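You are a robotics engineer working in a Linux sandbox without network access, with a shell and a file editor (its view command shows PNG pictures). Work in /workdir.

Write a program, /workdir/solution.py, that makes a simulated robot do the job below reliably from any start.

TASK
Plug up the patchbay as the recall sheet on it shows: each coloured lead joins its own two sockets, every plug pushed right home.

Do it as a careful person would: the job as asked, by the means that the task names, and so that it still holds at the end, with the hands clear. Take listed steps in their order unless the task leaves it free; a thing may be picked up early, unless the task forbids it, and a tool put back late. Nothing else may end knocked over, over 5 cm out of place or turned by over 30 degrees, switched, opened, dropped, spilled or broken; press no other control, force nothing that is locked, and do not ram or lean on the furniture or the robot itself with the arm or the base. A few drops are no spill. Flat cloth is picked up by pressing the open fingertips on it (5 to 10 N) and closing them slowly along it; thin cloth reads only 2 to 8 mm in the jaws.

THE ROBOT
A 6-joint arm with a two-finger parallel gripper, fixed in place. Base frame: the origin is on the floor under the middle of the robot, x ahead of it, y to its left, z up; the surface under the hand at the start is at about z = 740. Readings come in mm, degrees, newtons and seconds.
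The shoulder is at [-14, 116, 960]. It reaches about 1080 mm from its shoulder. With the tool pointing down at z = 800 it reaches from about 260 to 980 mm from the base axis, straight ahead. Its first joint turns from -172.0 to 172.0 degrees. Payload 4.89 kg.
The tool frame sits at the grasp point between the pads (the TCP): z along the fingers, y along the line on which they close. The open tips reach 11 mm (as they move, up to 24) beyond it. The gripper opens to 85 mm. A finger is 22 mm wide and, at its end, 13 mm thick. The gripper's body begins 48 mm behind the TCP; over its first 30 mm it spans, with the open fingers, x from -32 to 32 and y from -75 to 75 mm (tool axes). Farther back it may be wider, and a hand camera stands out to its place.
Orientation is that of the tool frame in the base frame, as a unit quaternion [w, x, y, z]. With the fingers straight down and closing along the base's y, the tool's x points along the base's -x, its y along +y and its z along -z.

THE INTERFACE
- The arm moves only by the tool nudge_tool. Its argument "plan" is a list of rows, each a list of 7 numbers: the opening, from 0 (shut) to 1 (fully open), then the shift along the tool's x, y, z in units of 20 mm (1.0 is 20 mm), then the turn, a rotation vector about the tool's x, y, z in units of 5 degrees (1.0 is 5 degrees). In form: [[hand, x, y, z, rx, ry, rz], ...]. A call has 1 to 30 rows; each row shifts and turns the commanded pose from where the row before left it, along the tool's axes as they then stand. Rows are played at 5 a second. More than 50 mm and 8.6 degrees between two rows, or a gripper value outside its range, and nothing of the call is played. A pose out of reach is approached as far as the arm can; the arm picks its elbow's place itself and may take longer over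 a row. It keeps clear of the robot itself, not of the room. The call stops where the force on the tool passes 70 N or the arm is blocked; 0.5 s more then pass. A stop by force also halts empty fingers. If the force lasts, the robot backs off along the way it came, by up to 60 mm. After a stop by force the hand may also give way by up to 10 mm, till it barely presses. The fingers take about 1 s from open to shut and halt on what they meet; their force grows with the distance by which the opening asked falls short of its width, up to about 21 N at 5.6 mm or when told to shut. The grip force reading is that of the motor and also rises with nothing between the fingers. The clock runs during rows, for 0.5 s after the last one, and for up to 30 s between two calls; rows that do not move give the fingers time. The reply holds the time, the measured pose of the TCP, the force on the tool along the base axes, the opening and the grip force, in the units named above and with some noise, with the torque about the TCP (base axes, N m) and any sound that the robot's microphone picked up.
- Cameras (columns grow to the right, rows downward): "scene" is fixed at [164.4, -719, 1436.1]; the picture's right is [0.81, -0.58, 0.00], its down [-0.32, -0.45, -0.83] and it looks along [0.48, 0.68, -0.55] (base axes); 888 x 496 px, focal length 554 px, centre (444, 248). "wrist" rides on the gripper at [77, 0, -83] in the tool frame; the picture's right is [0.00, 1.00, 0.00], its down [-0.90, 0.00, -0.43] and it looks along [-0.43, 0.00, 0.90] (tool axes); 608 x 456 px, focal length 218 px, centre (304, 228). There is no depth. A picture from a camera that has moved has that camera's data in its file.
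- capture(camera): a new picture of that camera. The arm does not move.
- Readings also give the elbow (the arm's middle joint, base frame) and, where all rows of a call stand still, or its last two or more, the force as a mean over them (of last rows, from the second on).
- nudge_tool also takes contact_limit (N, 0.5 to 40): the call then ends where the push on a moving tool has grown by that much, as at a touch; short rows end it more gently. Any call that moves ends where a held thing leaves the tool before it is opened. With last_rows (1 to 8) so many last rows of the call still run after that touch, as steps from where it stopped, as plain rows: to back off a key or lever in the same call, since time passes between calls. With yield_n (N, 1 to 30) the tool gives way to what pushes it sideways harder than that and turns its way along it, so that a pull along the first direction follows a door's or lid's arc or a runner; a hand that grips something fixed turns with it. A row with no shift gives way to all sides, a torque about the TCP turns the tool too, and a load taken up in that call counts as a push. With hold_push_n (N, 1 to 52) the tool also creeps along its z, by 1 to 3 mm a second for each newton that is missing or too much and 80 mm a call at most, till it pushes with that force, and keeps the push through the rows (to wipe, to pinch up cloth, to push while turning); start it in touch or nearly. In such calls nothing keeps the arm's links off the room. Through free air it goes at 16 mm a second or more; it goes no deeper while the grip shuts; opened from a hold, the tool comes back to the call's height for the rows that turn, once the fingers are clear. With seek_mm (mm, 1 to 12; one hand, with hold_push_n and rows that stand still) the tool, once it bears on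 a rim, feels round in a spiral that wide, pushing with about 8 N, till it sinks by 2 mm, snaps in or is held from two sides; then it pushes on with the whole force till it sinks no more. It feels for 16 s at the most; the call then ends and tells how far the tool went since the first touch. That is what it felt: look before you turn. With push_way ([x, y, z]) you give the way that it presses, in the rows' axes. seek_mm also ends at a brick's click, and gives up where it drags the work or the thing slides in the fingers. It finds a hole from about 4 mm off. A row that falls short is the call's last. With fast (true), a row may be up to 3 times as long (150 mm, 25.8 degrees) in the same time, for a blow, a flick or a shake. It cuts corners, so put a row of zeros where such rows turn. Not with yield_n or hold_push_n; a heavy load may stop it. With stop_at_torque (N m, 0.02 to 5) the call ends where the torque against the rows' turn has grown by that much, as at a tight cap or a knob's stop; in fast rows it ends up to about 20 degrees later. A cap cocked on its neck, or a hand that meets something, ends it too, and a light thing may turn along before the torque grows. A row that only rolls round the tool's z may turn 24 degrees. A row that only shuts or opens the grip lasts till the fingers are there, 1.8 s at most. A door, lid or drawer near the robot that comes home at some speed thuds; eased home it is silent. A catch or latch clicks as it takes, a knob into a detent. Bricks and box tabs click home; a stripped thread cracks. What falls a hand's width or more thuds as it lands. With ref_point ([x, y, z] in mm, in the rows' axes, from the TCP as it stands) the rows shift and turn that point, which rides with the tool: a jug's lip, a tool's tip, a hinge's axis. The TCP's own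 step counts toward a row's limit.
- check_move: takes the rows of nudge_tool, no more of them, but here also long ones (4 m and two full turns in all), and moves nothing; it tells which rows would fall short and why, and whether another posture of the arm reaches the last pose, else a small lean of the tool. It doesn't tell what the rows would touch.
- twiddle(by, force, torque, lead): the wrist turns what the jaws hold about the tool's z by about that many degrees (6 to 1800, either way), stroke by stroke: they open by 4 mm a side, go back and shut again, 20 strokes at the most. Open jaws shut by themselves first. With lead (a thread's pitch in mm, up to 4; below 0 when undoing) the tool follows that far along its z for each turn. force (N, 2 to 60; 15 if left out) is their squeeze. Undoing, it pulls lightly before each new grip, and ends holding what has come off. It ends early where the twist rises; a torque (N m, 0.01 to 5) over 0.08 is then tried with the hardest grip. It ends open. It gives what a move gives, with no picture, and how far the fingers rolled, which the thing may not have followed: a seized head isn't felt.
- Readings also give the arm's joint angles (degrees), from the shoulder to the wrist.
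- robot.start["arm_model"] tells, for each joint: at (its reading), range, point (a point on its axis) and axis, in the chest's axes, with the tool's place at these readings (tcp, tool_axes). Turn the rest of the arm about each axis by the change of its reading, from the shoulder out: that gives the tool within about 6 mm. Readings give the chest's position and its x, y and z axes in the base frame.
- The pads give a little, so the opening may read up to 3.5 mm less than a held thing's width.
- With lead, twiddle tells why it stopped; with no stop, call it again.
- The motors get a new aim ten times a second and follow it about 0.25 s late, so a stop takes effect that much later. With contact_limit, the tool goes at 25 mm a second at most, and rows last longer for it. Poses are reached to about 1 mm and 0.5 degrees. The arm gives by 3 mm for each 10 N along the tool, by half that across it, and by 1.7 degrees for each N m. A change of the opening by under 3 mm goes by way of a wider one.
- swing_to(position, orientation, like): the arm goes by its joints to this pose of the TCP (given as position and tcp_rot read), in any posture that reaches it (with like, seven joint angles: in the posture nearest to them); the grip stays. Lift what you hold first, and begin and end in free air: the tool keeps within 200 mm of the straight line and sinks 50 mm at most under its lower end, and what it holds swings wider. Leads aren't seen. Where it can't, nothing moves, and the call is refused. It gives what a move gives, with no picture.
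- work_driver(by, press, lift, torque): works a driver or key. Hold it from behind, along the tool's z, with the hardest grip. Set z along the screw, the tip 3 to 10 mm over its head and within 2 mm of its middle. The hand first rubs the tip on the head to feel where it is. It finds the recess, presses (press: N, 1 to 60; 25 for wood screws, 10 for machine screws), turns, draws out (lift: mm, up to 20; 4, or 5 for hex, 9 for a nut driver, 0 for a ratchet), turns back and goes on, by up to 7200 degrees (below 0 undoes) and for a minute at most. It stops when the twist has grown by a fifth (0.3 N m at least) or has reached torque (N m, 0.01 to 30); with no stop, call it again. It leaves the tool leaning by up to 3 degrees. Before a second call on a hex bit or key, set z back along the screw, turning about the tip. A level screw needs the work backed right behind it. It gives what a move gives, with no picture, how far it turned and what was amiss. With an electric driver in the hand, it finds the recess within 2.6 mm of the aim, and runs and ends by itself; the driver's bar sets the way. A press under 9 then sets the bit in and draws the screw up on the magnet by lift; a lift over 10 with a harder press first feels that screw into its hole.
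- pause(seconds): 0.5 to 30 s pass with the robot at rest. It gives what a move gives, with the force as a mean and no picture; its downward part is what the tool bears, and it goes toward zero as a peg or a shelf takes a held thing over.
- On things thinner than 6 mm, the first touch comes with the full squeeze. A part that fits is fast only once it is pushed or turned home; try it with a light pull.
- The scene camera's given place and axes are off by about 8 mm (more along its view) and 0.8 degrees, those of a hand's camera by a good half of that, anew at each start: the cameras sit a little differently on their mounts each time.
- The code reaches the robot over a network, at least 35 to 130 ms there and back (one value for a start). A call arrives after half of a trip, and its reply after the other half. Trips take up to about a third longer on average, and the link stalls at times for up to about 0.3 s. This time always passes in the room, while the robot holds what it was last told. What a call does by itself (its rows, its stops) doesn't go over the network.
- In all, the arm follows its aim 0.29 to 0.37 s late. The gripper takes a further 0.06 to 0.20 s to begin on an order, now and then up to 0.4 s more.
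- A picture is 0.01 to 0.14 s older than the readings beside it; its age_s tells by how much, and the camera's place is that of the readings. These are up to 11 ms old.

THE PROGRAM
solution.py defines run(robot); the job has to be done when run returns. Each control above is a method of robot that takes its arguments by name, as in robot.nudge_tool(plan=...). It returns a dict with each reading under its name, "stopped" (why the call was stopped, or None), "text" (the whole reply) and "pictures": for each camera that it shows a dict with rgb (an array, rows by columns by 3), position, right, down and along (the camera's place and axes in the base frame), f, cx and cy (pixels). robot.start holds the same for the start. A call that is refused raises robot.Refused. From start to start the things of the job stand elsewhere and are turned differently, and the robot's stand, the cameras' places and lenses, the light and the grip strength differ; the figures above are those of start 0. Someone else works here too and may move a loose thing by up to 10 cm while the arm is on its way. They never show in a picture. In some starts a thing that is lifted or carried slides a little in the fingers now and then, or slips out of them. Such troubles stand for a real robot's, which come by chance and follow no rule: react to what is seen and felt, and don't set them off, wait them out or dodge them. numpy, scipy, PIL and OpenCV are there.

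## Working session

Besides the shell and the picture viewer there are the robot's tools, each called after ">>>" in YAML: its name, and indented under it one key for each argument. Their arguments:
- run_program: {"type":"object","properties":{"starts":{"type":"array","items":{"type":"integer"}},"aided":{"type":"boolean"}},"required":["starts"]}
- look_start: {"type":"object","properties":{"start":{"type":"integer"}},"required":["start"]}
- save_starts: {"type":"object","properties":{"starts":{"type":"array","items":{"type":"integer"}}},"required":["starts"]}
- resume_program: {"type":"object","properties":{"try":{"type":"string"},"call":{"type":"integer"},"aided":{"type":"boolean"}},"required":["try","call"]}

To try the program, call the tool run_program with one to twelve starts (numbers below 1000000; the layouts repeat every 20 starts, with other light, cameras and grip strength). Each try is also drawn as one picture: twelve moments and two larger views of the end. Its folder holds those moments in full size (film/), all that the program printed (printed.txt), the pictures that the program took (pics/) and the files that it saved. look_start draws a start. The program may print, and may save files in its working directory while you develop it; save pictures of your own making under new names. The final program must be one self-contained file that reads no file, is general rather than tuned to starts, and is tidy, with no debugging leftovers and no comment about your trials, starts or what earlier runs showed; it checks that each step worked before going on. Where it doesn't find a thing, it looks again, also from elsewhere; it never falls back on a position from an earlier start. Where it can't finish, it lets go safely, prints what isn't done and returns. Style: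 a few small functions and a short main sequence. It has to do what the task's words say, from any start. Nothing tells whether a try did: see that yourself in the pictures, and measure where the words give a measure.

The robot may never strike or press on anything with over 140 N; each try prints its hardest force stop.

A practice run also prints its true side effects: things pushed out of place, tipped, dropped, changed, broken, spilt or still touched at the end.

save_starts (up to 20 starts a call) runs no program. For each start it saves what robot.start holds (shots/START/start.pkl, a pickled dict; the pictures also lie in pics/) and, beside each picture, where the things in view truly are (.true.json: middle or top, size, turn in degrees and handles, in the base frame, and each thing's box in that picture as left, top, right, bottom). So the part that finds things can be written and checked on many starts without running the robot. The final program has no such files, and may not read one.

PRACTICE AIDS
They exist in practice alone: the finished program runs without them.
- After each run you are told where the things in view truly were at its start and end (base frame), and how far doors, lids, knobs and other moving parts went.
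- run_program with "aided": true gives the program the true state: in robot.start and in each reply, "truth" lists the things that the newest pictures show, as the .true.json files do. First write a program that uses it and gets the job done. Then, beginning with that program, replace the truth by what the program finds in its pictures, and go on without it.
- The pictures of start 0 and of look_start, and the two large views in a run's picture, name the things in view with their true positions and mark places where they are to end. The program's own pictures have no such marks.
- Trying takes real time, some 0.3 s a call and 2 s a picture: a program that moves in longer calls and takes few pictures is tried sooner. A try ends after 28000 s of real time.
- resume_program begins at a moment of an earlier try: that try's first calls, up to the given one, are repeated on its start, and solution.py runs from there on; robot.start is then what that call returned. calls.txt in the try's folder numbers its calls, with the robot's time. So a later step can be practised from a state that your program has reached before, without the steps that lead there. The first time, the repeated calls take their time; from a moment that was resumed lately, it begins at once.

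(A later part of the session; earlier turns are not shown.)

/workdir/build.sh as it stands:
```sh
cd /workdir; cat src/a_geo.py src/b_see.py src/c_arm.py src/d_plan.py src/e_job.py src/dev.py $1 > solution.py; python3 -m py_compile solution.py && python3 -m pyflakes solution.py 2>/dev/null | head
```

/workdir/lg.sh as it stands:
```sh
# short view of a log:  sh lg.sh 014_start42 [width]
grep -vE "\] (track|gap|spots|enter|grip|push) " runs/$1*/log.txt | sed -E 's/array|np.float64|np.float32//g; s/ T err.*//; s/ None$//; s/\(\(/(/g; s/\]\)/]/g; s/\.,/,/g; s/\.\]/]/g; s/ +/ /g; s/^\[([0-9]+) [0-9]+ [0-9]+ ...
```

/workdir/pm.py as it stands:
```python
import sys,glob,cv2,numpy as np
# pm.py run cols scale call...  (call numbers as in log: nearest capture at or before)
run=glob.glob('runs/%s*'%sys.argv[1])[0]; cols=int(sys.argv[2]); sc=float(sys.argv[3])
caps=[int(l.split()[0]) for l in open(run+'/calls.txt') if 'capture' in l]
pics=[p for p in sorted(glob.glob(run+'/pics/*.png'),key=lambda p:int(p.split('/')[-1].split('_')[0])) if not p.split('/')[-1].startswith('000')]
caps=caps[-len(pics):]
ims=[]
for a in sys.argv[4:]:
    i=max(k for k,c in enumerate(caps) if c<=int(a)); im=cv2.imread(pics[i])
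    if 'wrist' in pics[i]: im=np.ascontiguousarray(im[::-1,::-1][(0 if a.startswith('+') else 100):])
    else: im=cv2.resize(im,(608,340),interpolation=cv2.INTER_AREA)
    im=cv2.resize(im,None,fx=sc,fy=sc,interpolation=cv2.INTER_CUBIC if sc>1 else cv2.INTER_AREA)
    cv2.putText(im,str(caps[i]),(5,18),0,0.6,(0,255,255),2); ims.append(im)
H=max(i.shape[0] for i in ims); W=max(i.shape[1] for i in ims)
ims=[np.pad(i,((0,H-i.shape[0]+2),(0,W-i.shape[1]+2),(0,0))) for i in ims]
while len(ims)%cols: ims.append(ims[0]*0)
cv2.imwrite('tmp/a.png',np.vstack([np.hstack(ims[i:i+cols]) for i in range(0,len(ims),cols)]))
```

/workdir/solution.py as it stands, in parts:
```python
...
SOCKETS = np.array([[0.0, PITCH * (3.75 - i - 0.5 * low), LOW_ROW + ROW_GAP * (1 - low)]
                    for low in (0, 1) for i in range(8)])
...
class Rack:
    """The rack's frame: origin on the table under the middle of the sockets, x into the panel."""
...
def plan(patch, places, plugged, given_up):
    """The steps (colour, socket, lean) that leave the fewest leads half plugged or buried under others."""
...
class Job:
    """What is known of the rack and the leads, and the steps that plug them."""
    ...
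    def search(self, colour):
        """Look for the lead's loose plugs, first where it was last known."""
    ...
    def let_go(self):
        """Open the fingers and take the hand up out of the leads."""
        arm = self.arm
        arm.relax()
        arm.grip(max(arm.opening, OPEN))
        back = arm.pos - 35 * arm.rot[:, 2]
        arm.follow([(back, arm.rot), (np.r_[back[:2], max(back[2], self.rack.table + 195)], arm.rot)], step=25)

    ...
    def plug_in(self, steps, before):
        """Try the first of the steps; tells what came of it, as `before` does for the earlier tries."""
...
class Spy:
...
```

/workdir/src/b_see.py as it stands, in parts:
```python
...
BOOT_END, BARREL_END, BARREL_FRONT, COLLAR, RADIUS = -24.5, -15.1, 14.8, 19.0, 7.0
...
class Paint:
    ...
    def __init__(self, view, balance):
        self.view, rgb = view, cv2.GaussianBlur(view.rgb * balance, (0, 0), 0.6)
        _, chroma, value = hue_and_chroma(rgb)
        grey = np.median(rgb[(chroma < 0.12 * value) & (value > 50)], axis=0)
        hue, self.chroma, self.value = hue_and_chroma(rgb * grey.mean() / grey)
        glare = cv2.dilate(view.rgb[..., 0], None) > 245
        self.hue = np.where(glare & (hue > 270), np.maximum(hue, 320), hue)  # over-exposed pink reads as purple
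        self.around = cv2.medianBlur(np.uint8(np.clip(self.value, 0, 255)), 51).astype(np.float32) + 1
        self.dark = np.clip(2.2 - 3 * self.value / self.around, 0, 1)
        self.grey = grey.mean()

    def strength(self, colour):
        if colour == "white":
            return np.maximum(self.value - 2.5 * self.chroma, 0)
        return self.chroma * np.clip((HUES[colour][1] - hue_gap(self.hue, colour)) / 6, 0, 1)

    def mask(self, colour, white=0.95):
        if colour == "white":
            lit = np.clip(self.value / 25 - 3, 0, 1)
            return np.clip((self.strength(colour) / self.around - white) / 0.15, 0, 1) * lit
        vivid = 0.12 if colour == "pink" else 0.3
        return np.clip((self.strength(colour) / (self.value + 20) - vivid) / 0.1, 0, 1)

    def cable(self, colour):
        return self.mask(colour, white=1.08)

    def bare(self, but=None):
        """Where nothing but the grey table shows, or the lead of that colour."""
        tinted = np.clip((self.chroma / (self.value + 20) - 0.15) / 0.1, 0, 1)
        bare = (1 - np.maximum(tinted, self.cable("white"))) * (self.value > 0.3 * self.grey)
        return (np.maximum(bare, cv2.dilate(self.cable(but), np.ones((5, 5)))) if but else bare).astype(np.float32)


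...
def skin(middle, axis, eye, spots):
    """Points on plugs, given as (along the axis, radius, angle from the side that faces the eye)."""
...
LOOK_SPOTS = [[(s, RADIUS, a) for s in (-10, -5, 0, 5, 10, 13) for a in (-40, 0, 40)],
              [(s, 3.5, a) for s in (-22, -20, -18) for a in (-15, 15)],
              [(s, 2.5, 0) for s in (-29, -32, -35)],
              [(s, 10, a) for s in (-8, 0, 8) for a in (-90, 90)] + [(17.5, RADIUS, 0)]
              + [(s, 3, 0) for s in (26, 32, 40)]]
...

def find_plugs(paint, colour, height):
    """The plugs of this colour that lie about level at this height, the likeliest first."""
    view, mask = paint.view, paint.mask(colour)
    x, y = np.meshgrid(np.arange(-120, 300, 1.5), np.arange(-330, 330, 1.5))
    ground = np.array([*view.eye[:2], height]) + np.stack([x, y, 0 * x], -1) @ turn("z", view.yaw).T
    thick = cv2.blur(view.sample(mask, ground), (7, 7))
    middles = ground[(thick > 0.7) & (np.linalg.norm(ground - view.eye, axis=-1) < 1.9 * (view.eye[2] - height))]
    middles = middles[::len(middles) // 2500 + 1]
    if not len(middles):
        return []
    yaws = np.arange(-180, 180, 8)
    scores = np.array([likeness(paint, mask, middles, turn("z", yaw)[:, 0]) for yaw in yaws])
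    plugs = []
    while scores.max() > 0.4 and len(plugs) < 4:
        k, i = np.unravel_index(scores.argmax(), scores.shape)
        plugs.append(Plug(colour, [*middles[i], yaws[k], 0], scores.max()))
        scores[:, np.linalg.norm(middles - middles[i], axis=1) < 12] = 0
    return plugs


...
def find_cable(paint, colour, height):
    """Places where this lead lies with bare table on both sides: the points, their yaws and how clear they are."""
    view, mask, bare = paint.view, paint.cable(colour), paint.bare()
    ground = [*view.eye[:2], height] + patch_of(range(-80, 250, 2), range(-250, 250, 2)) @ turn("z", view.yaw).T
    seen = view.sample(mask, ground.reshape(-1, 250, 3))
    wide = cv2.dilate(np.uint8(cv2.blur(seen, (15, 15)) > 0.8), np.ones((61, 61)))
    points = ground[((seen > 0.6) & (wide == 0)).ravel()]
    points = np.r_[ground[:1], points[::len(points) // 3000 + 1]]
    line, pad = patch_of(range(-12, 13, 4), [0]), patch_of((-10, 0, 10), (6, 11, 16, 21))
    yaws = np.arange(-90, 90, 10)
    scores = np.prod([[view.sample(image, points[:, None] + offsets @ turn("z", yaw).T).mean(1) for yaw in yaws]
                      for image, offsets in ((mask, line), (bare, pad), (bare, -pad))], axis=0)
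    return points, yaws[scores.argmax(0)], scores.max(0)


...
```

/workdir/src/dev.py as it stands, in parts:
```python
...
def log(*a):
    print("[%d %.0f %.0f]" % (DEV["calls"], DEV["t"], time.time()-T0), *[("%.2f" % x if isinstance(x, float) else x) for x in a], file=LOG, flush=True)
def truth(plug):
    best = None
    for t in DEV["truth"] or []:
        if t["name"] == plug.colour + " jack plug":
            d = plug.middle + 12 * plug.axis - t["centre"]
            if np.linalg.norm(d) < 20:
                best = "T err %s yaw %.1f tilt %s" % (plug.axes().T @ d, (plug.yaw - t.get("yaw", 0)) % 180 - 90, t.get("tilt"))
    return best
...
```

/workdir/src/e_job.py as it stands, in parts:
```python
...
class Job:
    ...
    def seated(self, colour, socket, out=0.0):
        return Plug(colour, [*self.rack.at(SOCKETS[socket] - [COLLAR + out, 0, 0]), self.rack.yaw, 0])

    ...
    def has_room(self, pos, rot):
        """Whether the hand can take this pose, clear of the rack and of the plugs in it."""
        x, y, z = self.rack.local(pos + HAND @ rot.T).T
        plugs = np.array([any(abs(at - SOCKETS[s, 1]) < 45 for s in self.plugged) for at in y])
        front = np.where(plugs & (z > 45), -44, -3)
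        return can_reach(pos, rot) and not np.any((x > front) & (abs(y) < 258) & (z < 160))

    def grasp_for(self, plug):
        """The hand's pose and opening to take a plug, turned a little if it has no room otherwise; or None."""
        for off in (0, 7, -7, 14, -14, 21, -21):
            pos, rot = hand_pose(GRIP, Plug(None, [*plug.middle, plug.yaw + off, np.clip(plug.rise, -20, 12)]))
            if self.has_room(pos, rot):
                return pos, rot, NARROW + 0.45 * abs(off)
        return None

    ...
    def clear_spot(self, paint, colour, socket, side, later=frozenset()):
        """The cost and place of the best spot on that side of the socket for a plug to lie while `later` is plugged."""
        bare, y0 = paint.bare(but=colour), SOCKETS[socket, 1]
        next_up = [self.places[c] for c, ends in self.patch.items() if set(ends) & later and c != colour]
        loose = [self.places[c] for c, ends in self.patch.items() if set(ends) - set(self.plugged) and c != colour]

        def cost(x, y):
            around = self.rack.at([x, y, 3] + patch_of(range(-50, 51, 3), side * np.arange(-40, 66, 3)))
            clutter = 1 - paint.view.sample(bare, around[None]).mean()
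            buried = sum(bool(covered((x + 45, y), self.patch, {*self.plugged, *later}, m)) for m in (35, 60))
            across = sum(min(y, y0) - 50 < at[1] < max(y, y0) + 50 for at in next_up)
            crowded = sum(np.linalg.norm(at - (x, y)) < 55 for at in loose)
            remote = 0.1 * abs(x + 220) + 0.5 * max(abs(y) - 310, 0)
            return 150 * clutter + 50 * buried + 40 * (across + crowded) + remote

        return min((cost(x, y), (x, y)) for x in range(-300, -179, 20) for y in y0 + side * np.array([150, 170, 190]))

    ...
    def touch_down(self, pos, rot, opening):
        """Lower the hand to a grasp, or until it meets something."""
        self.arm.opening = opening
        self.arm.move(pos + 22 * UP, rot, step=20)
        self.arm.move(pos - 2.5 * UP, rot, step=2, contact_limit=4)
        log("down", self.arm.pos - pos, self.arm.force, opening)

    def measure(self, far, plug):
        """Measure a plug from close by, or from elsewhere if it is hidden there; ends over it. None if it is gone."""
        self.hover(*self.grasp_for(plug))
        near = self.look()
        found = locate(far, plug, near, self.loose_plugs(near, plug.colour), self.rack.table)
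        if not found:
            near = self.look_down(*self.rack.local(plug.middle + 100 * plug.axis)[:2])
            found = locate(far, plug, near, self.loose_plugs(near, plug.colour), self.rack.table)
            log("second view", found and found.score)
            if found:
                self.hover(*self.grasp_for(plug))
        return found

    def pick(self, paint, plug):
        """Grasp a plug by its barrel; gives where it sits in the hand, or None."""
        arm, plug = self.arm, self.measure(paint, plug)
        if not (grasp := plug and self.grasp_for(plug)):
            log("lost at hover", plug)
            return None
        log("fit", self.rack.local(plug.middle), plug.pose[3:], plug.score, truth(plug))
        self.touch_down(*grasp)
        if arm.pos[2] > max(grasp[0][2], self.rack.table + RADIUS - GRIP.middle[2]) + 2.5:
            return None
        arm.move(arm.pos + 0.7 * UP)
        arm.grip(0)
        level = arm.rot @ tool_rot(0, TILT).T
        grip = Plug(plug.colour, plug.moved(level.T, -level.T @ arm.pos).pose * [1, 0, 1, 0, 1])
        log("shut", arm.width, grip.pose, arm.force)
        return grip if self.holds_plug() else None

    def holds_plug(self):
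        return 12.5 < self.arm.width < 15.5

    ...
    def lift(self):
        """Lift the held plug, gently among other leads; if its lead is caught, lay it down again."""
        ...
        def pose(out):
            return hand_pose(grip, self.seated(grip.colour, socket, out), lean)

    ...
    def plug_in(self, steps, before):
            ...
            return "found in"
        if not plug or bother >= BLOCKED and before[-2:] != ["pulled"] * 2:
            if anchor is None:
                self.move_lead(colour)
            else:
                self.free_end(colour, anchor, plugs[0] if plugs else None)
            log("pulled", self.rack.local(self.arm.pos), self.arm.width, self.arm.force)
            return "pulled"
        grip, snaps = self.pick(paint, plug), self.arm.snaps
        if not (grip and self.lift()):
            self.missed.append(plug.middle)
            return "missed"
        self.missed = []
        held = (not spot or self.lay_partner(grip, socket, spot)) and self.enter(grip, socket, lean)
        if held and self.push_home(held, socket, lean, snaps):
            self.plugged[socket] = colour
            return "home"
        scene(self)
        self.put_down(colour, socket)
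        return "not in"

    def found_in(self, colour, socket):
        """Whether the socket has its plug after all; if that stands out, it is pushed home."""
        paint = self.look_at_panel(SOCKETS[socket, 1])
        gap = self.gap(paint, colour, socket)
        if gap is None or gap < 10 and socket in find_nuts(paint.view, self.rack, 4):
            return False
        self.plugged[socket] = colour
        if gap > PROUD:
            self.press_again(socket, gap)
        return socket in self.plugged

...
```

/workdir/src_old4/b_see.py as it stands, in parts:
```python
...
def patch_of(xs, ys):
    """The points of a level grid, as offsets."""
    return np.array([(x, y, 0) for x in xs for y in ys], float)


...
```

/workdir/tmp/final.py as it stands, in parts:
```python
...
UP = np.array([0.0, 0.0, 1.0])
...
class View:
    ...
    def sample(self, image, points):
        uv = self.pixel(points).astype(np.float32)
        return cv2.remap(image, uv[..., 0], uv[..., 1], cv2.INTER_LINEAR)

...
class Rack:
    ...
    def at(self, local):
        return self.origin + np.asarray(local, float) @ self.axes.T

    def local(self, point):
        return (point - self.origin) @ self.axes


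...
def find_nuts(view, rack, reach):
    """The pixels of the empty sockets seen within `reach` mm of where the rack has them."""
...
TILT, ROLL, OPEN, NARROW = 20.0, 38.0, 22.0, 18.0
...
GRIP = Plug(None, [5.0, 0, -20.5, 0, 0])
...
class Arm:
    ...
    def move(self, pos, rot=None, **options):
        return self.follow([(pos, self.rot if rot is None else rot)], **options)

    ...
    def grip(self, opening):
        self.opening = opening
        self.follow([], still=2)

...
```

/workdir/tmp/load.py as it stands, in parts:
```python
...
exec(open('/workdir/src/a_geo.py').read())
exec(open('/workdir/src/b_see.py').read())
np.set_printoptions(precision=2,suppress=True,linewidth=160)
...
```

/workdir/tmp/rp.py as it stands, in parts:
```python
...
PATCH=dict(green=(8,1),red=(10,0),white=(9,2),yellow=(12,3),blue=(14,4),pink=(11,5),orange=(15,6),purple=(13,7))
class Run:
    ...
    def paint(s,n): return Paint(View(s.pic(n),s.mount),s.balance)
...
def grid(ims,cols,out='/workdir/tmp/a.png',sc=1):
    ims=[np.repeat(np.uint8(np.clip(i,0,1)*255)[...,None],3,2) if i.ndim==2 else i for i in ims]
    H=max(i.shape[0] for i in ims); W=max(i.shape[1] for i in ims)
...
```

```bash
cd /workdir && cp -r src src_old5 && cat > tmp/sub.py <<'E'
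def sub(p,pairs):
    s=open(p).read()
    for a,b in pairs:
        assert s.count(a)==1,(p,a,s.count(a))
        s=s.replace(a,b)
    open(p,'w').write(s)
E
python3 - <<'E'
exec(open('tmp/sub.py').read())
sub('src/b_see.py',[
('''def find_plugs(paint, colour, height):''','''def shows(paint, plug):
    """Whether the picture has the plug's colour where its barrel should be."""
    barrel = skin(plug.middle[None], plug.axis, paint.view.eye, np.array(LOOK_SPOTS[0], float))
    return paint.view.sample(paint.mask(plug.colour), barrel).mean() > 0.6


def find_plugs(paint, colour, height):'''),
])
sub('src/e_job.py',[
('''        if gap is None or gap < 10 and socket in find_nuts(paint.view, self.rack, 4):
            return False
''','''        if gap is None or not shows(paint, self.seated(colour, socket, gap)):
            return False
        if gap < 10 and socket in find_nuts(paint.view, self.rack, 4):
            return False
'''),
('''            crowded = sum(np.linalg.norm(at - (x, y)) < 55 for at in loose)
''','''            crowded = sum(max(1 - abs(at[0] - x) / 80, 0) for at in free_ends if abs(at[1] - y) < 150)
'''),
('''        loose = [self.places[c] for c, ends in self.patch.items() if set(ends) - set(self.plugged) and c != colour]
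''','''        free_ends = [self.places[c] for c, ends in self.patch.items() if sum(s in self.plugged for s in ends) == 1
                     and c != colour]
'''),
('''            return 150 * clutter + 50 * buried + 40 * (across + crowded) + remote
''','''            return 150 * clutter + 50 * (buried + crowded) + 40 * across + remote
'''),
('''        """Lower the hand to a grasp, or until it meets something."""''','''        """Lower the hand to a grasp; False if it meets something on the way."""'''),
('''        log("down", self.arm.pos - pos, self.arm.force, opening)
''','''        log("down", self.arm.pos - pos, self.arm.force, opening)
        return self.arm.pos[2] < max(pos[2], self.rack.table + RADIUS - GRIP.middle[2]) + 2.5
'''),
('''        return found

    def pick(self, paint, plug):
        """Grasp a plug by its barrel; gives where it sits in the hand, or None."""
        arm, plug = self.arm, self.measure(paint, plug)
        if not (grasp := plug and self.grasp_for(plug)):
            log("lost at hover", plug)
            return None
        log("fit", self.rack.local(plug.middle), plug.pose[3:], plug.score, truth(plug))
        self.touch_down(*grasp)
        if arm.pos[2] > max(grasp[0][2], self.rack.table + RADIUS - GRIP.middle[2]) + 2.5:
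            return None
        arm.move(arm.pos + 0.7 * UP)
''','''        log("fit", found and (self.rack.local(found.middle), found.pose[3:], found.score))
        return found if found and self.grasp_for(found) else None

    def make_room(self, plug):
        """Come down ahead of a plug, slide back along it and spread the fingers, to push its neighbours aside."""
        arm, (pos, rot, _) = self.arm, self.grasp_for(plug)
        ahead = pos + 60 * plug.axis * [1, 1, 0]
        if not self.has_room(ahead, rot):
            return False
        arm.move(pos + 25 * UP)
        if not self.touch_down(ahead, rot, OPEN):
            return False
        arm.move(arm.pos + 0.7 * UP)
        arm.move(np.r_[pos[:2], arm.pos[2]], step=4, contact_limit=5)
        log("slid", arm.pos - pos, arm.force)
        arm.grip(2 * OPEN)
        return True

    def pick(self, plug):
        """Shut the fingers on a plug's barrel and lift it; gives where it sits in the hand, or None."""
        arm = self.arm
        arm.move(arm.pos + 0.7 * UP)
'''),
('''        return grip if self.holds_plug() else None
''','''        return grip if self.holds_plug() and self.lift() else None
'''),
('''        grip, snaps = self.pick(paint, plug), self.arm.snaps
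        if not (grip and self.lift()):
            self.missed.append(plug.middle)
            return "missed"
        self.missed = []
''','''        exact = self.measure(paint, plug)
        reached = exact and self.touch_down(*self.grasp_for(exact))
        if exact and not reached and before[-1:] != ["made room"] and self.make_room(exact):
            return "made room"
        if not (grip := reached and self.pick(exact)):
            self.missed.append(plug.middle)
            return "missed"
        self.missed, snaps = [], self.arm.snaps
'''),
])
E
grep -n "def plug_in" -A42 src/e_job.py; ls tmp/*.py | tr '\n' ' '
```

```text
419:    def plug_in(self, steps, before):
420-        """Try the first of the steps; tells what came of it, as `before` does for the earlier tries."""
421-        colour, socket, lean = steps[0]
422-        log("==", colour, socket, lean, before)
423-        anchor = next((s for s, c in self.plugged.items() if c == colour), None)
424-        zone = self.look_down(-260, SOCKETS[socket, 1]) if anchor is None else None
425-        paint, plugs = self.search(colour)
426-        if not self.as_expected(paint):
427-            return "changed"
428-        bother, plug, spot = self.choose(paint, plugs, zone, steps)
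429-        if plugs:
430-            self.places[colour] = self.rack.local((plug or plugs[0]).middle)[:2]
431-        if (before[-1:] in (["not in"], ["home"]) or not plug) and self.found_in(colour, socket):
432-            return "found in"
433-        if not plug or bother >= BLOCKED and before[-2:] != ["pulled"] * 2:
434-            if anchor is None:
435-                self.move_lead(colour)
436-            else:
437-                self.free_end(colour, anchor, plugs[0] if plugs else None)
438-            log("pulled", self.rack.local(self.arm.pos), self.arm.width, self.arm.force)
439-            return "pulled"
440-        exact = self.measure(paint, plug)
441-        reached = exact and self.touch_down(*self.grasp_for(exact))
442-        if exact and not reached and before[-1:] != ["made room"] and self.make_room(exact):
443-            return "made room"
444-        if not (grip := reached and self.pick(exact)):
445-            self.missed.append(plug.middle)
446-            return "missed"
447-        self.missed, snaps = [], self.arm.snaps
448-        held = (not spot or self.lay_partner(grip, socket, spot)) and self.enter(grip, socket, lean)
449-        if held and self.push_home(held, socket, lean, snaps):
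450-            self.plugged[socket] = colour
451-            return "home"
452-        scene(self)
453-        self.put_down(colour, socket)
454-        return "not in"
455-
456-    def found_in(self, colour, socket):
457-        """Whether the socket has its plug after all; if that stands out, it is pushed home."""
458-        paint = self.look_at_panel(SOCKETS[socket, 1])
459-        gap = self.gap(paint, colour, socket)
460-        if gap is None or not shows(paint, self.seated(colour, socket, gap)):
461-            return False
tmp/b_see_old.py tmp/cmpdet.py tmp/final.py tmp/geo.py tmp/hand.py tmp/lint.py tmp/load.py tmp/main.py tmp/rp.py tmp/sub.py tmp/t1.py tmp/t10.py tmp/t2.py tmp/t3.py tmp/t4.py tmp/t5.py tmp/t6.py tmp/t7.py tmp/t8.py tmp/t9.py tmp/t_cable.py tmp/t_det.py tmp/t_pink.py tmp/t_plan.py tmp/tri.py 
```

```bash
cd /workdir && cat > mkresume.py <<'E'
# mkresume.py RUN CALL [tries] : builds a dev solution.py that goes on from that call
import sys,os
exec(open('/workdir/tmp/rp.py').read())
r=Run(sys.argv[1]); n=int(sys.argv[2]); j=r.job(n); places={}; cur=None
for l in r.lines:
    if not l.startswith('['): continue
    m=re.search(r'== (\w+) (\d+)',l)
    if m: cur=m.group(1)
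    m=re.search(r'search \(([-0-9]+), ([-0-9]+)\)',l)
    if m and int(l[1:].split()[0])>=n: places.setdefault(cur,(int(m.group(1)),int(m.group(2))))
open('/workdir/tmp/extra.py','w').write('''
def run(robot):
    job = Job(Spy(robot))
    job.rack, job.mount, job.balance, job.patch = Rack(%r), np.array(%r), np.array(%r), %r
    job.plugged = %r
    job.places = {c: np.array(%r.get(c, (-130, 0)), float) for c in job.patch}
    job.let_go()
    limit = len(job.plugged) + %s
    tries = [[] for _ in SOCKETS]
    while len(job.plugged) < limit and (steps := plan(job.patch, job.places, job.plugged, {s for s, t in enumerate(tries) if len(t) >= 6})):
        tries[steps[0][1]].append(job.plug_in(steps, tries[steps[0][1]]))
        job.let_go()
    print({s: t for s, t in enumerate(tries) if t})
'''%(r.rack.pose.tolist(),r.mount.tolist(),r.balance.tolist(),PATCH,j.plugged,places,sys.argv[3] if len(sys.argv)>3 else 1))
os.system('sh build.sh tmp/extra.py'); print(j.plugged,places)
E
python3 mkresume.py 019_start118 381 2; sed -n 379,382p runs/019_start118/calls.txt
```

```text
{9: 'white', 2: 'white', 8: 'green', 1: 'green', 10: 'red', 0: 'red', 11: 'pink', 12: 'yellow', 3: 'yellow', 5: 'pink', 13: 'purple', 14: 'blue'} {'blue': (-280, -313), 'purple': (-220, -281), 'orange': (26, -340)}
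379 741.2 s nudge_tool
380 743.5 s nudge_tool
381 743.6 s capture
382 748.6 s nudge_tool
```

>>> resume_program:
  try: "019_start118"
  call: 381

```text
start 118: the program ran to its end; ended at 1446 s after 369 calls; force stops 7, the hardest at 104 N; side effects: none; picture: runs/020_start118/film.png
truly, at the start (base frame, mm): green patch lead middle [556.0, 343.0, 743.0]; green jack plug middle [682.0, 297.0, 747.0], turned -123.0 degrees; green jack plug middle [672.0, 252.0, 747.0], turned -123.0 degrees; red patch lead middle [520.0, 152.0, 743.0]; red jack plug middle [667.0, 172.0, 747.0], turned -90.0 degrees; red jack plug middle [650.0, 128.0, 747.0], turned -90.0 degrees; white patch lead middle [518.0, 5.0, 745.0]; white jack plug middle [643.0, 49.0, 747.0], turned -77.0 degrees; white jack plug middle [664.0, 24.0, 747.0], turned -76.0 degrees; yellow patch lead middle [482.0, -40.0, 744.0]; yellow jack plug middle [629.0, -35.0, 747.0], turned -98.0 degrees; yellow jack plug middle [611.0, -75.0, 747.0], turned -97.0 degrees; blue patch lead middle [479.0, -117.0, 743.0]; blue jack plug middle [611.0, -130.0, 747.0], turned -106.0 degrees; blue jack plug middle [615.0, -177.0, 747.0], turned -106.0 degrees; pink patch lead middle [526.0, -285.0, 743.0]
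truly, at the end (base frame, mm): green patch lead middle [625.0, 58.0, 804.0]; green jack plug middle [757.0, 38.0, 852.0], turned -93.0 degrees; green jack plug middle [758.0, 63.0, 802.0], turned -93.0 degrees; red patch lead middle [624.0, 30.0, 799.0]; red jack plug middle [759.0, 89.0, 852.0], turned -93.0 degrees; red jack plug middle [753.0, -40.0, 802.0], turned -93.0 degrees; white patch lead middle [629.0, 13.0, 794.0]; white jack plug middle [754.0, -14.0, 852.0], turned -93.0 degrees; white jack plug middle [756.0, 11.0, 802.0], turned -92.0 degrees; yellow patch lead middle [626.0, -91.0, 799.0]; yellow jack plug middle [752.0, -67.0, 852.0], turned 88.0 degrees; yellow jack plug middle [748.0, -144.0, 802.0], turned 87.0 degrees; blue patch lead middle [627.0, -161.0, 805.0]; blue jack plug middle [749.0, -118.0, 852.0], turned 88.0 degrees; blue jack plug middle [743.0, -248.0, 802.0], turned 87.0 degrees; pink patch lead middle [623.0, -128.0, 794.0]
{0: ['missed', 'pulled', 'missed', 'pulled', 'home'], 1: ['home'], 3: ['not in', 'home'], 4: ['changed', 'home'], 5: ['home'], 7: ['home'], 11: ['changed', 'home'], 12: ['pulled', 'pulled', 'missed', 'pulled', 'pulled', 'home'], 13: ['home'], 14: ['pulled', 'home']}
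```

```bash
cd /workdir; sh lg.sh 020_start118 120 | head -120
```

```text
2 == blue 4 0.00 []
4 search (-280, -313) [([-153, -75, 7], -12, 0.96, (30.0)), ([-157, -30, 7], -12, 0.95, (35.0))]
4 CAME OUT 3
4 CAME OUT 11
4 CAME OUT 12
6 == pink 11 0.00 []
8 search (-120, 13) [([ -99, -134, 7], 12, 0.99, (16.0)), ([-108, -180, 7], 12, 0.97, (22.0))]
8 CAME OUT 0
8 CAME OUT 1
8 CAME OUT 5
8 CAME OUT 13
8 CAME OUT 14
10 == red 0 0.00 []
12 search (-120, 195) [([-239, 274, 7], 92, 0.99, (82.0))]
14 fit ([-238.6, 274. , 7.8], ([92.9, -2. ], (0.8333333333333334))
16 down [0.1 0.7 2.5] [0.4 0.1 0.1] 18.00
19 down [ 1.1 0.3 13.1] [ 0. -0.6 1.6] 22.00
21 == red 0 0.00 ['missed']
23 search (-239, 274) [([-238, 273, 7], 92, 0.97, (303.0))]
25 cable [-230.6 222.3 2.5] -90 0.9723873
27 cable [-233.3 221.4 2.5] -90 0.9817708
29 down [0. 1.2 1.4] [-0.4 -0.7 0.5] 18.00
30 cable shut 4.40 [-233.2 222.6 25.6]
32 pulled [-221.2 179.4 47. ] 4.40 [0.2 0.3 0.5]
34 == red 0 0.00 ['missed', 'pulled']
36 search (-221, 229) [([-211, 230, 7], 84, 0.98, (4.0))]
38 fit ([-211.4, 230.9, 7.6], ([82.1, -1.2], (1.0))
40 down [-1.6 0. 3.4] [-0.5 0.4 1.3] 18.00
43 down [ 1.3 -0.2 12.5] [-0.5 -0.7 1.7] 22.00
45 == red 0 0.00 ['missed', 'pulled', 'missed']
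47 search (-211, 230) [([-211, 230, 7], 84, 0.97, (303.0))]
49 cable [-213.2 189.1 2.5] 80 0.72572917
51 cable [-214.3 190.7 2.5] 80 0.7499417
53 down [1.5 2.9 6.1] [-1.3 -0.2 0.7] 18.00
54 cable shut 4.30 [-213. 193.7 30.2]
56 pulled [-280.5 199.1 47. ] 4.30 [ 0. -0.1 -0.4]
58 == red 0 0.00 ['missed', 'pulled', 'missed', 'pulled']
60 search (-281, 249) [([-276, 272, 7], 100, 0.99, (3.0))]
62 fit ([-276. , 271.9, 7.3], ([103.4, -1.4], (1.0))
64 down [ 1.8 0.6 -0.4] [-0.1 0.1 0.8] 18.00
66 shut 14.00 [ 5.8 0. -20.4 0. 0.1] [1. 0.1 0.7]
77 == green 1 0.00 []
79 search (-120, 143) [([-207, 324, 7], 76, 0.99, (21.0))]
81 fit ([-207.2, 322.7, 8.8], ([74.8, -1. ], (0.8636363636363636))
83 down [ 0.5 -1.4 -1.1] [-0.5 -0.2 0.2] 18.00
85 shut 13.50 [ 6.1 0. -20.2 0. 0.1] [ 0. -0.1 0.2]
96 == pink 11 0.00 ['changed']
100 search (-120, -65) [([ -97, -134, 7], 12, 0.98, (9.0)), ([-106, -182, 7], 12, 0.97, (14.0))]
102 fit ([-107.1, -180.9, 8. ], ([13.7, 0.3], (1.0))
104 down [ 0.8 -0.7 -0.7] [-0.3 0.6 -0.5] 18.00
106 shut 14.00 [ 5.3 0. -20.5 -0. -0.2] [ 0.7 0.1 -0.5]
120 == yellow 12 0.00 []
124 search (-120, -39) [([-166, 30, 7], -44, 1.0, (347.0)), ([-190, 25, 7], -68, 0.95, (402.0))]
126 cable [-312.1 174.3 2.5] -70 0.99764234
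128 cable [-310.7 175.9 2.5] -80 1.0
130 down [0.8 1.3 5.6] [-0.1 0.2 0.7] 18.00
131 cable shut 0.00 [-309.9 177.3 30.1]
131 pulled [-309.9 177.3 30.1] 0.00 [-0.4 0.8 0.5]
133 == yellow 12 0.00 ['pulled']
137 search (-166, 30) [([-191, 26, 7], -68, 0.99, (389.0)), ([-167, 29, 7], -44, 0.98, (339.0))]
139 cable [-307. 202.6 2.5] 40 0.97775775
141 cable [-297.9 206.9 2.5] 10 0.9818786
143 down [0.9 1. 9.2] [0.7 0. 1.4] 18.00
144 cable shut 0.10 [-297.1 208. 33.1]
144 pulled [-297.1 208. 33.1] 0.10 [-0.1 -0.3 -0.3]
146 == yellow 12 0.00 ['pulled', 'pulled']
150 search (-167, 29) [([-168, 30, 7], -44, 1.0, (340.0)), ([-192, 26, 7], -68, 0.98, (392.0))]
152 fit ([-167.3, 30.3, 8.7], ([-44.8, 0. ], (1.0))
154 down [1.1 0.8 8.3] [1. 0.2 1.7] 18.00
157 down [ 0.3 -0.9 5.1] [-0.1 0.7 0.1] 22.00
159 == yellow 12 0.00 ['pulled', 'pulled', 'missed']
163 search (-168, 30) [([-168, 30, 7], -44, 0.99, (632.0)), ([-193, 27, 7], -76, 0.98, (376.0))]
165 cable [-265.6 190.6 2.5] -60 0.9961245
167 cable [-270.1 194.8 2.5] -50 0.9986949
169 down [0.4 1.3 8.8] [-0.5 0.3 0.8] 18.00
170 cable shut 0.00 [-269.7 196. 32.9]
170 pulled [-269.7 196. 32.9] 0.00 [-0.2 -0.4 -0.7]
172 == yellow 12 0.00 ['pulled', 'pulled', 'missed', 'pulled']
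176 search (-193, 27) [([-166, 31, 7], -44, 0.99, (636.0)), ([-193, 26, 7], -76, 0.95, (375.0))]
178 cable [-285.5 139.7 2.5] -50 0.9001993
180 cable [-291.3 147.3 2.5] -60 0.99782276
182 down [0.7 1.2 1.6] [ 0.4 -0.2 0.6] 18.00
183 cable shut 4.20 [-290.8 148.5 25.8]
186 pulled [-299.7 321.8 44.7] 4.20 [-0.1 0.1 -1.2]
188 == yellow 12 0.00 ['pulled', 'pulled', 'missed', 'pulled', 'pulled']
192 search (-100, 292) [([-179, 201, 7], -44, 1.0, (312.0)), ([-107, 304, 7], -20, 1.0, (1.0))]
194 fit ([-107.5, 304.5, 8.4], ([-20.3, -0.2], (1.0))
196 down [1.6 1.3 0.3] [0.4 0.6 0. ] 18.00
198 shut 14.20 [ 4.1 -0. -22. 0. -0.1] [-0.5 0.3 -0.1]
212 == yellow 3 0.00 []
214 search (-220, -229) [([-207, -235, 7], -76, 0.98, (3.0))]
216 fit ([-205.8, -234.5, 7.3], ([-74.4, -0. ], (0.9848484848484849))
218 down [ 0.8 0.5 -0.1] [ 0.1 -0.5 -0.2] 18.00
220 shut 13.70 [ 5.3 -0. -21.5 -0. -0.2] [-0.3 -0.1 -0.5]
221 HEARD thud
222 STOP stopped in row 2: the held thing left the tool; the commanded pose is now t
222 SHORT [ 536.6 -325.8 913.2] [686.8 -63.6 872.7] {} [-0.1 -0.1 0.7]
226 == yellow 3 0.00 ['not in']
228 search (-209, -231) [([-191, -263, 7], -76, 0.96, (7.0))]
232 fit ([-191.5, -262.7, 7.6], ([-79.4, -0.4], (0.9696969696969697))
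234 down [-1. -3. -0.3] [-0.7 1.3 1.9] 18.00
236 shut 13.90 [ 2.4 0. -20.6 -0. 0.1] [1.2 0.3 0.9]
248 == pink 5 0.00 []
250 search (-300, 203) [([-304, 168, 7], 116, 0.82, (18.0))]
252 fit ([-301.8, 169.3, 7.3], ([113.3, -1. ], (0.8181818181818182))
254 down [ 1.3 -0.8 -0.1] [-0.2 0.8 -0.2] 18.00
256 shut 14.00 [ 6.9 -0. -20.5 -0. 0.4] [0.7 0.3 0.7]
262 STOP stopped in row 3: it sank and bears again, or is held from two sides; the c
262 seek [-11.3 0.2 2.1] [-0.8 -0.6 -1.4]
266 == purple 13 38.00 []
270 search (-120, -91) [([-112, -352, 7], 12, 0.95, (30.0)), ([-103, -310, 7], 4, 0.93, (27.0))]
272 fit ([-110.9, -351.9, 8.4], ([ 9.4, -0.9], (1.0))
274 down [ 0. -0.9 -1.1] [-0.2 0.2 -0.3] 18.00
276 shut 13.90 [ 5.9 0. -20.4 0. 0.4] [0.1 0.8 0. ]
290 == blue 14 0.00 []
294 search (-120, -143) [([-156, -77, 7], -12, 0.94, (331.0))]
296 cable [-348.5 11.6 2.5] 0 0.9974904
298 cable [-347.9 12.4 2.5] 0 0.99833536
300 down [0.3 0.2 1.4] [-0.8 0. 0.1] 18.00
301 cable shut 4.20 [-347.6 12.6 25.7]
```

View /workdir/runs/020_start118/film.png

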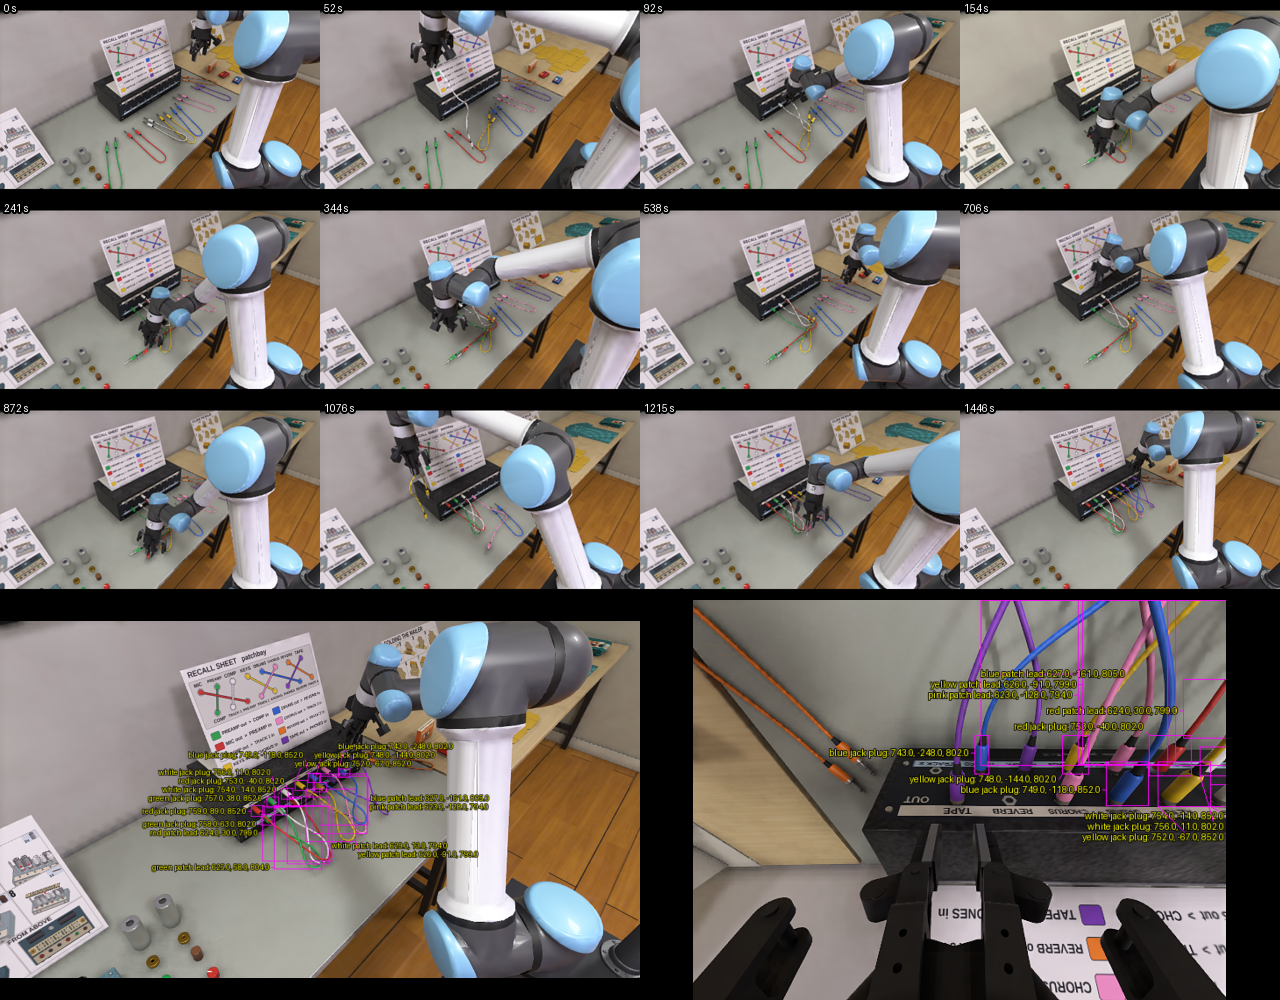

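```bash
cd /workdir && grep -E "STOP|SHORT" runs/020_start118/log.txt | cut -c1-130; grep -ciE "force|stop" runs/020_start118/calls.txt; head -3 runs/020_start118/calls.txt; ls runs/020_start118/pics | head -6; python3 pm.py 020_start118 3 0.7 395 419 509 522 548 561
```

```text
[222 1152 1197]    STOP stopped in row 2: the held thing left the tool; the commanded pose is now t
[222 1152 1197]    SHORT [ 536.6 -325.8  913.2] [686.8 -63.6 872.7] {} [-0.1 -0.1  0.7]
[262 1228 1305]    STOP stopped in row 3: it sank and bears again, or is held from two sides; the c
0
1 2.3 s nudge_tool
2 2.4 s capture
3 7.0 s nudge_tool
431_wrist.json
431_wrist.png
435_wrist.json
435_wrist.png
440_wrist.json
440_wrist.png
```

View /workdir/tmp/a.png

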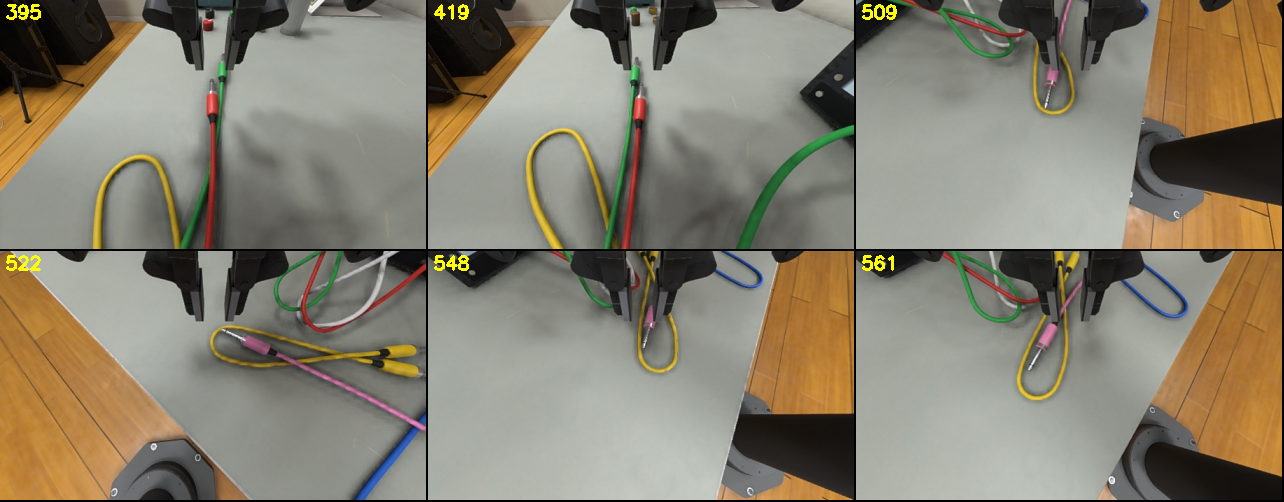

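```bash
cd /workdir && cat > tmp/t11.py <<'E'
exec(open('/workdir/tmp/rp.py').read())
def rough(p):
    v=p.value; m=cv2.medianBlur(np.uint8(np.clip(v,0,255)),15).astype(np.float32)
    return cv2.dilate(np.clip((abs(v-m)/p.around-0.15)/0.1,0,1),None)
ims=[]
r=Run('019_start118'); r2=Run.__new__(Run); r2.__dict__.update(r.__dict__)
d='/workdir/runs/020_start118'
caps=[int(l.split()[0]) for l in open(d+'/calls.txt') if 'capture' in l]; pics=sorted(glob.glob(d+'/pics/*.png'),key=lambda p:int(p.split('/')[-1].split('_')[0]))
r2.pics=dict(zip(caps[-len(pics):],pics))
for rr,n in ((r2,522),(r,381),(r,229),(Run('018_start101'),258),(Run('018_start105'),189),(Run('018_start102'),22)):
    p=rr.paint(n); b=p.bare(); ro=rough(p)
    ims+=[p.view.rgb[:330,100:520],np.uint8(np.dstack([b,b*(1-ro),b*(1-ro)])*255)[:330,100:520]]
grid(ims,4,sc=0.76)
E
python3 tmp/t11.py
```

```text
(no output)
```

View /workdir/tmp/a.png

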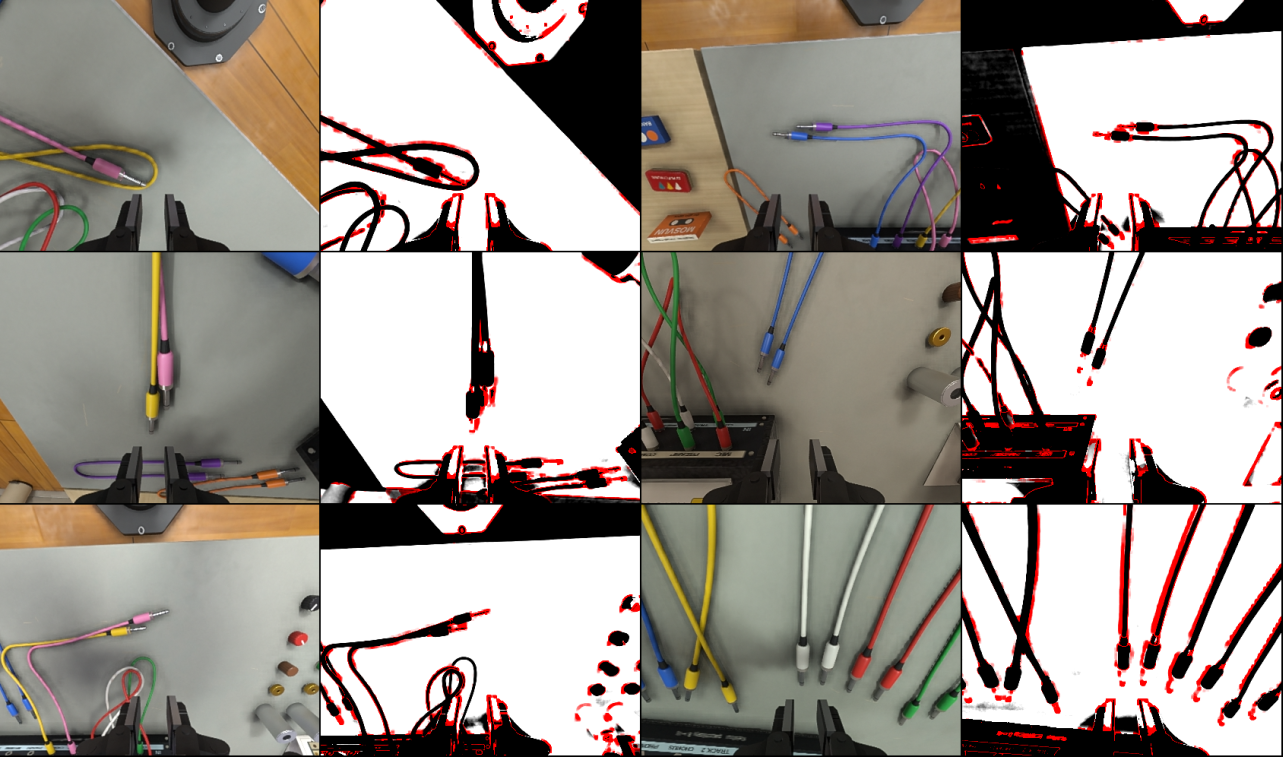

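```bash
cd /workdir && python3 - <<'E'
exec(open('tmp/sub.py').read())
sub('src/b_see.py',[
('''        self.around = cv2.medianBlur(np.uint8(np.clip(self.value, 0, 255)), 51).astype(np.float32) + 1
''','''        self.around = self.median(51) + 1
'''),
('''    def strength(self, colour):''','''    def median(self, size):
        return cv2.medianBlur(np.uint8(np.clip(self.value, 0, 255)), size).astype(np.float32)

    def strength(self, colour):'''),
('''        bare = (1 - np.maximum(tinted, self.cable("white"))) * (self.value > 0.3 * self.grey)
''','''        uneven = cv2.dilate(np.clip((abs(self.value - self.median(15)) / self.around - 0.15) / 0.1, 0, 1), None)
        bare = (1 - np.max([tinted, uneven, self.cable("white")], axis=0)) * (self.value > 0.3 * self.grey)
'''),
("patch_of((-10, 0, 10), (6, 11, 16, 21))","patch_of(range(-12, 13, 6), (8, 12, 16, 20, 24))"),
])
E
sh build.sh; python3 - <<'E'
exec(open('/workdir/tmp/rp.py').read())
for name,n,c in (('018_start101',244,'blue'),('018_start101',246,'blue'),('019_start118',391,'blue'),('019_start118',393,'blue'),('019_start118',169,'yellow'),('019_start118',171,'yellow'),('019_start118',18,'white')):
    r=Run(name); p=r.paint(n); t=time.time(); a=find_cable(p,c,r.rack.table+2.5); print(name,n,len(a[0]),a[2].max(),(a[2]>0.3).mean(),(a[2]>0.8).mean(),round(time.time()-t,2))
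E
```

```text
018_start101 244 351 1.0 0.8176638176638177 0.28774928774928776 0.15
018_start101 246 280 1.0 0.8571428571428571 0.3357142857142857 0.17
019_start118 391 610 0.99484074 0.7868852459016393 0.05901639344262295 0.19
019_start118 393 488 0.7886858 0.4344262295081967 0.0 0.21
019_start118 169 388 1.0 0.8427835051546392 0.4536082474226804 0.16
019_start118 171 315 1.0 0.8126984126984127 0.3746031746031746 0.17
019_start118 18 551 0.9979541 0.9128856624319419 0.2395644283121597 0.18
```

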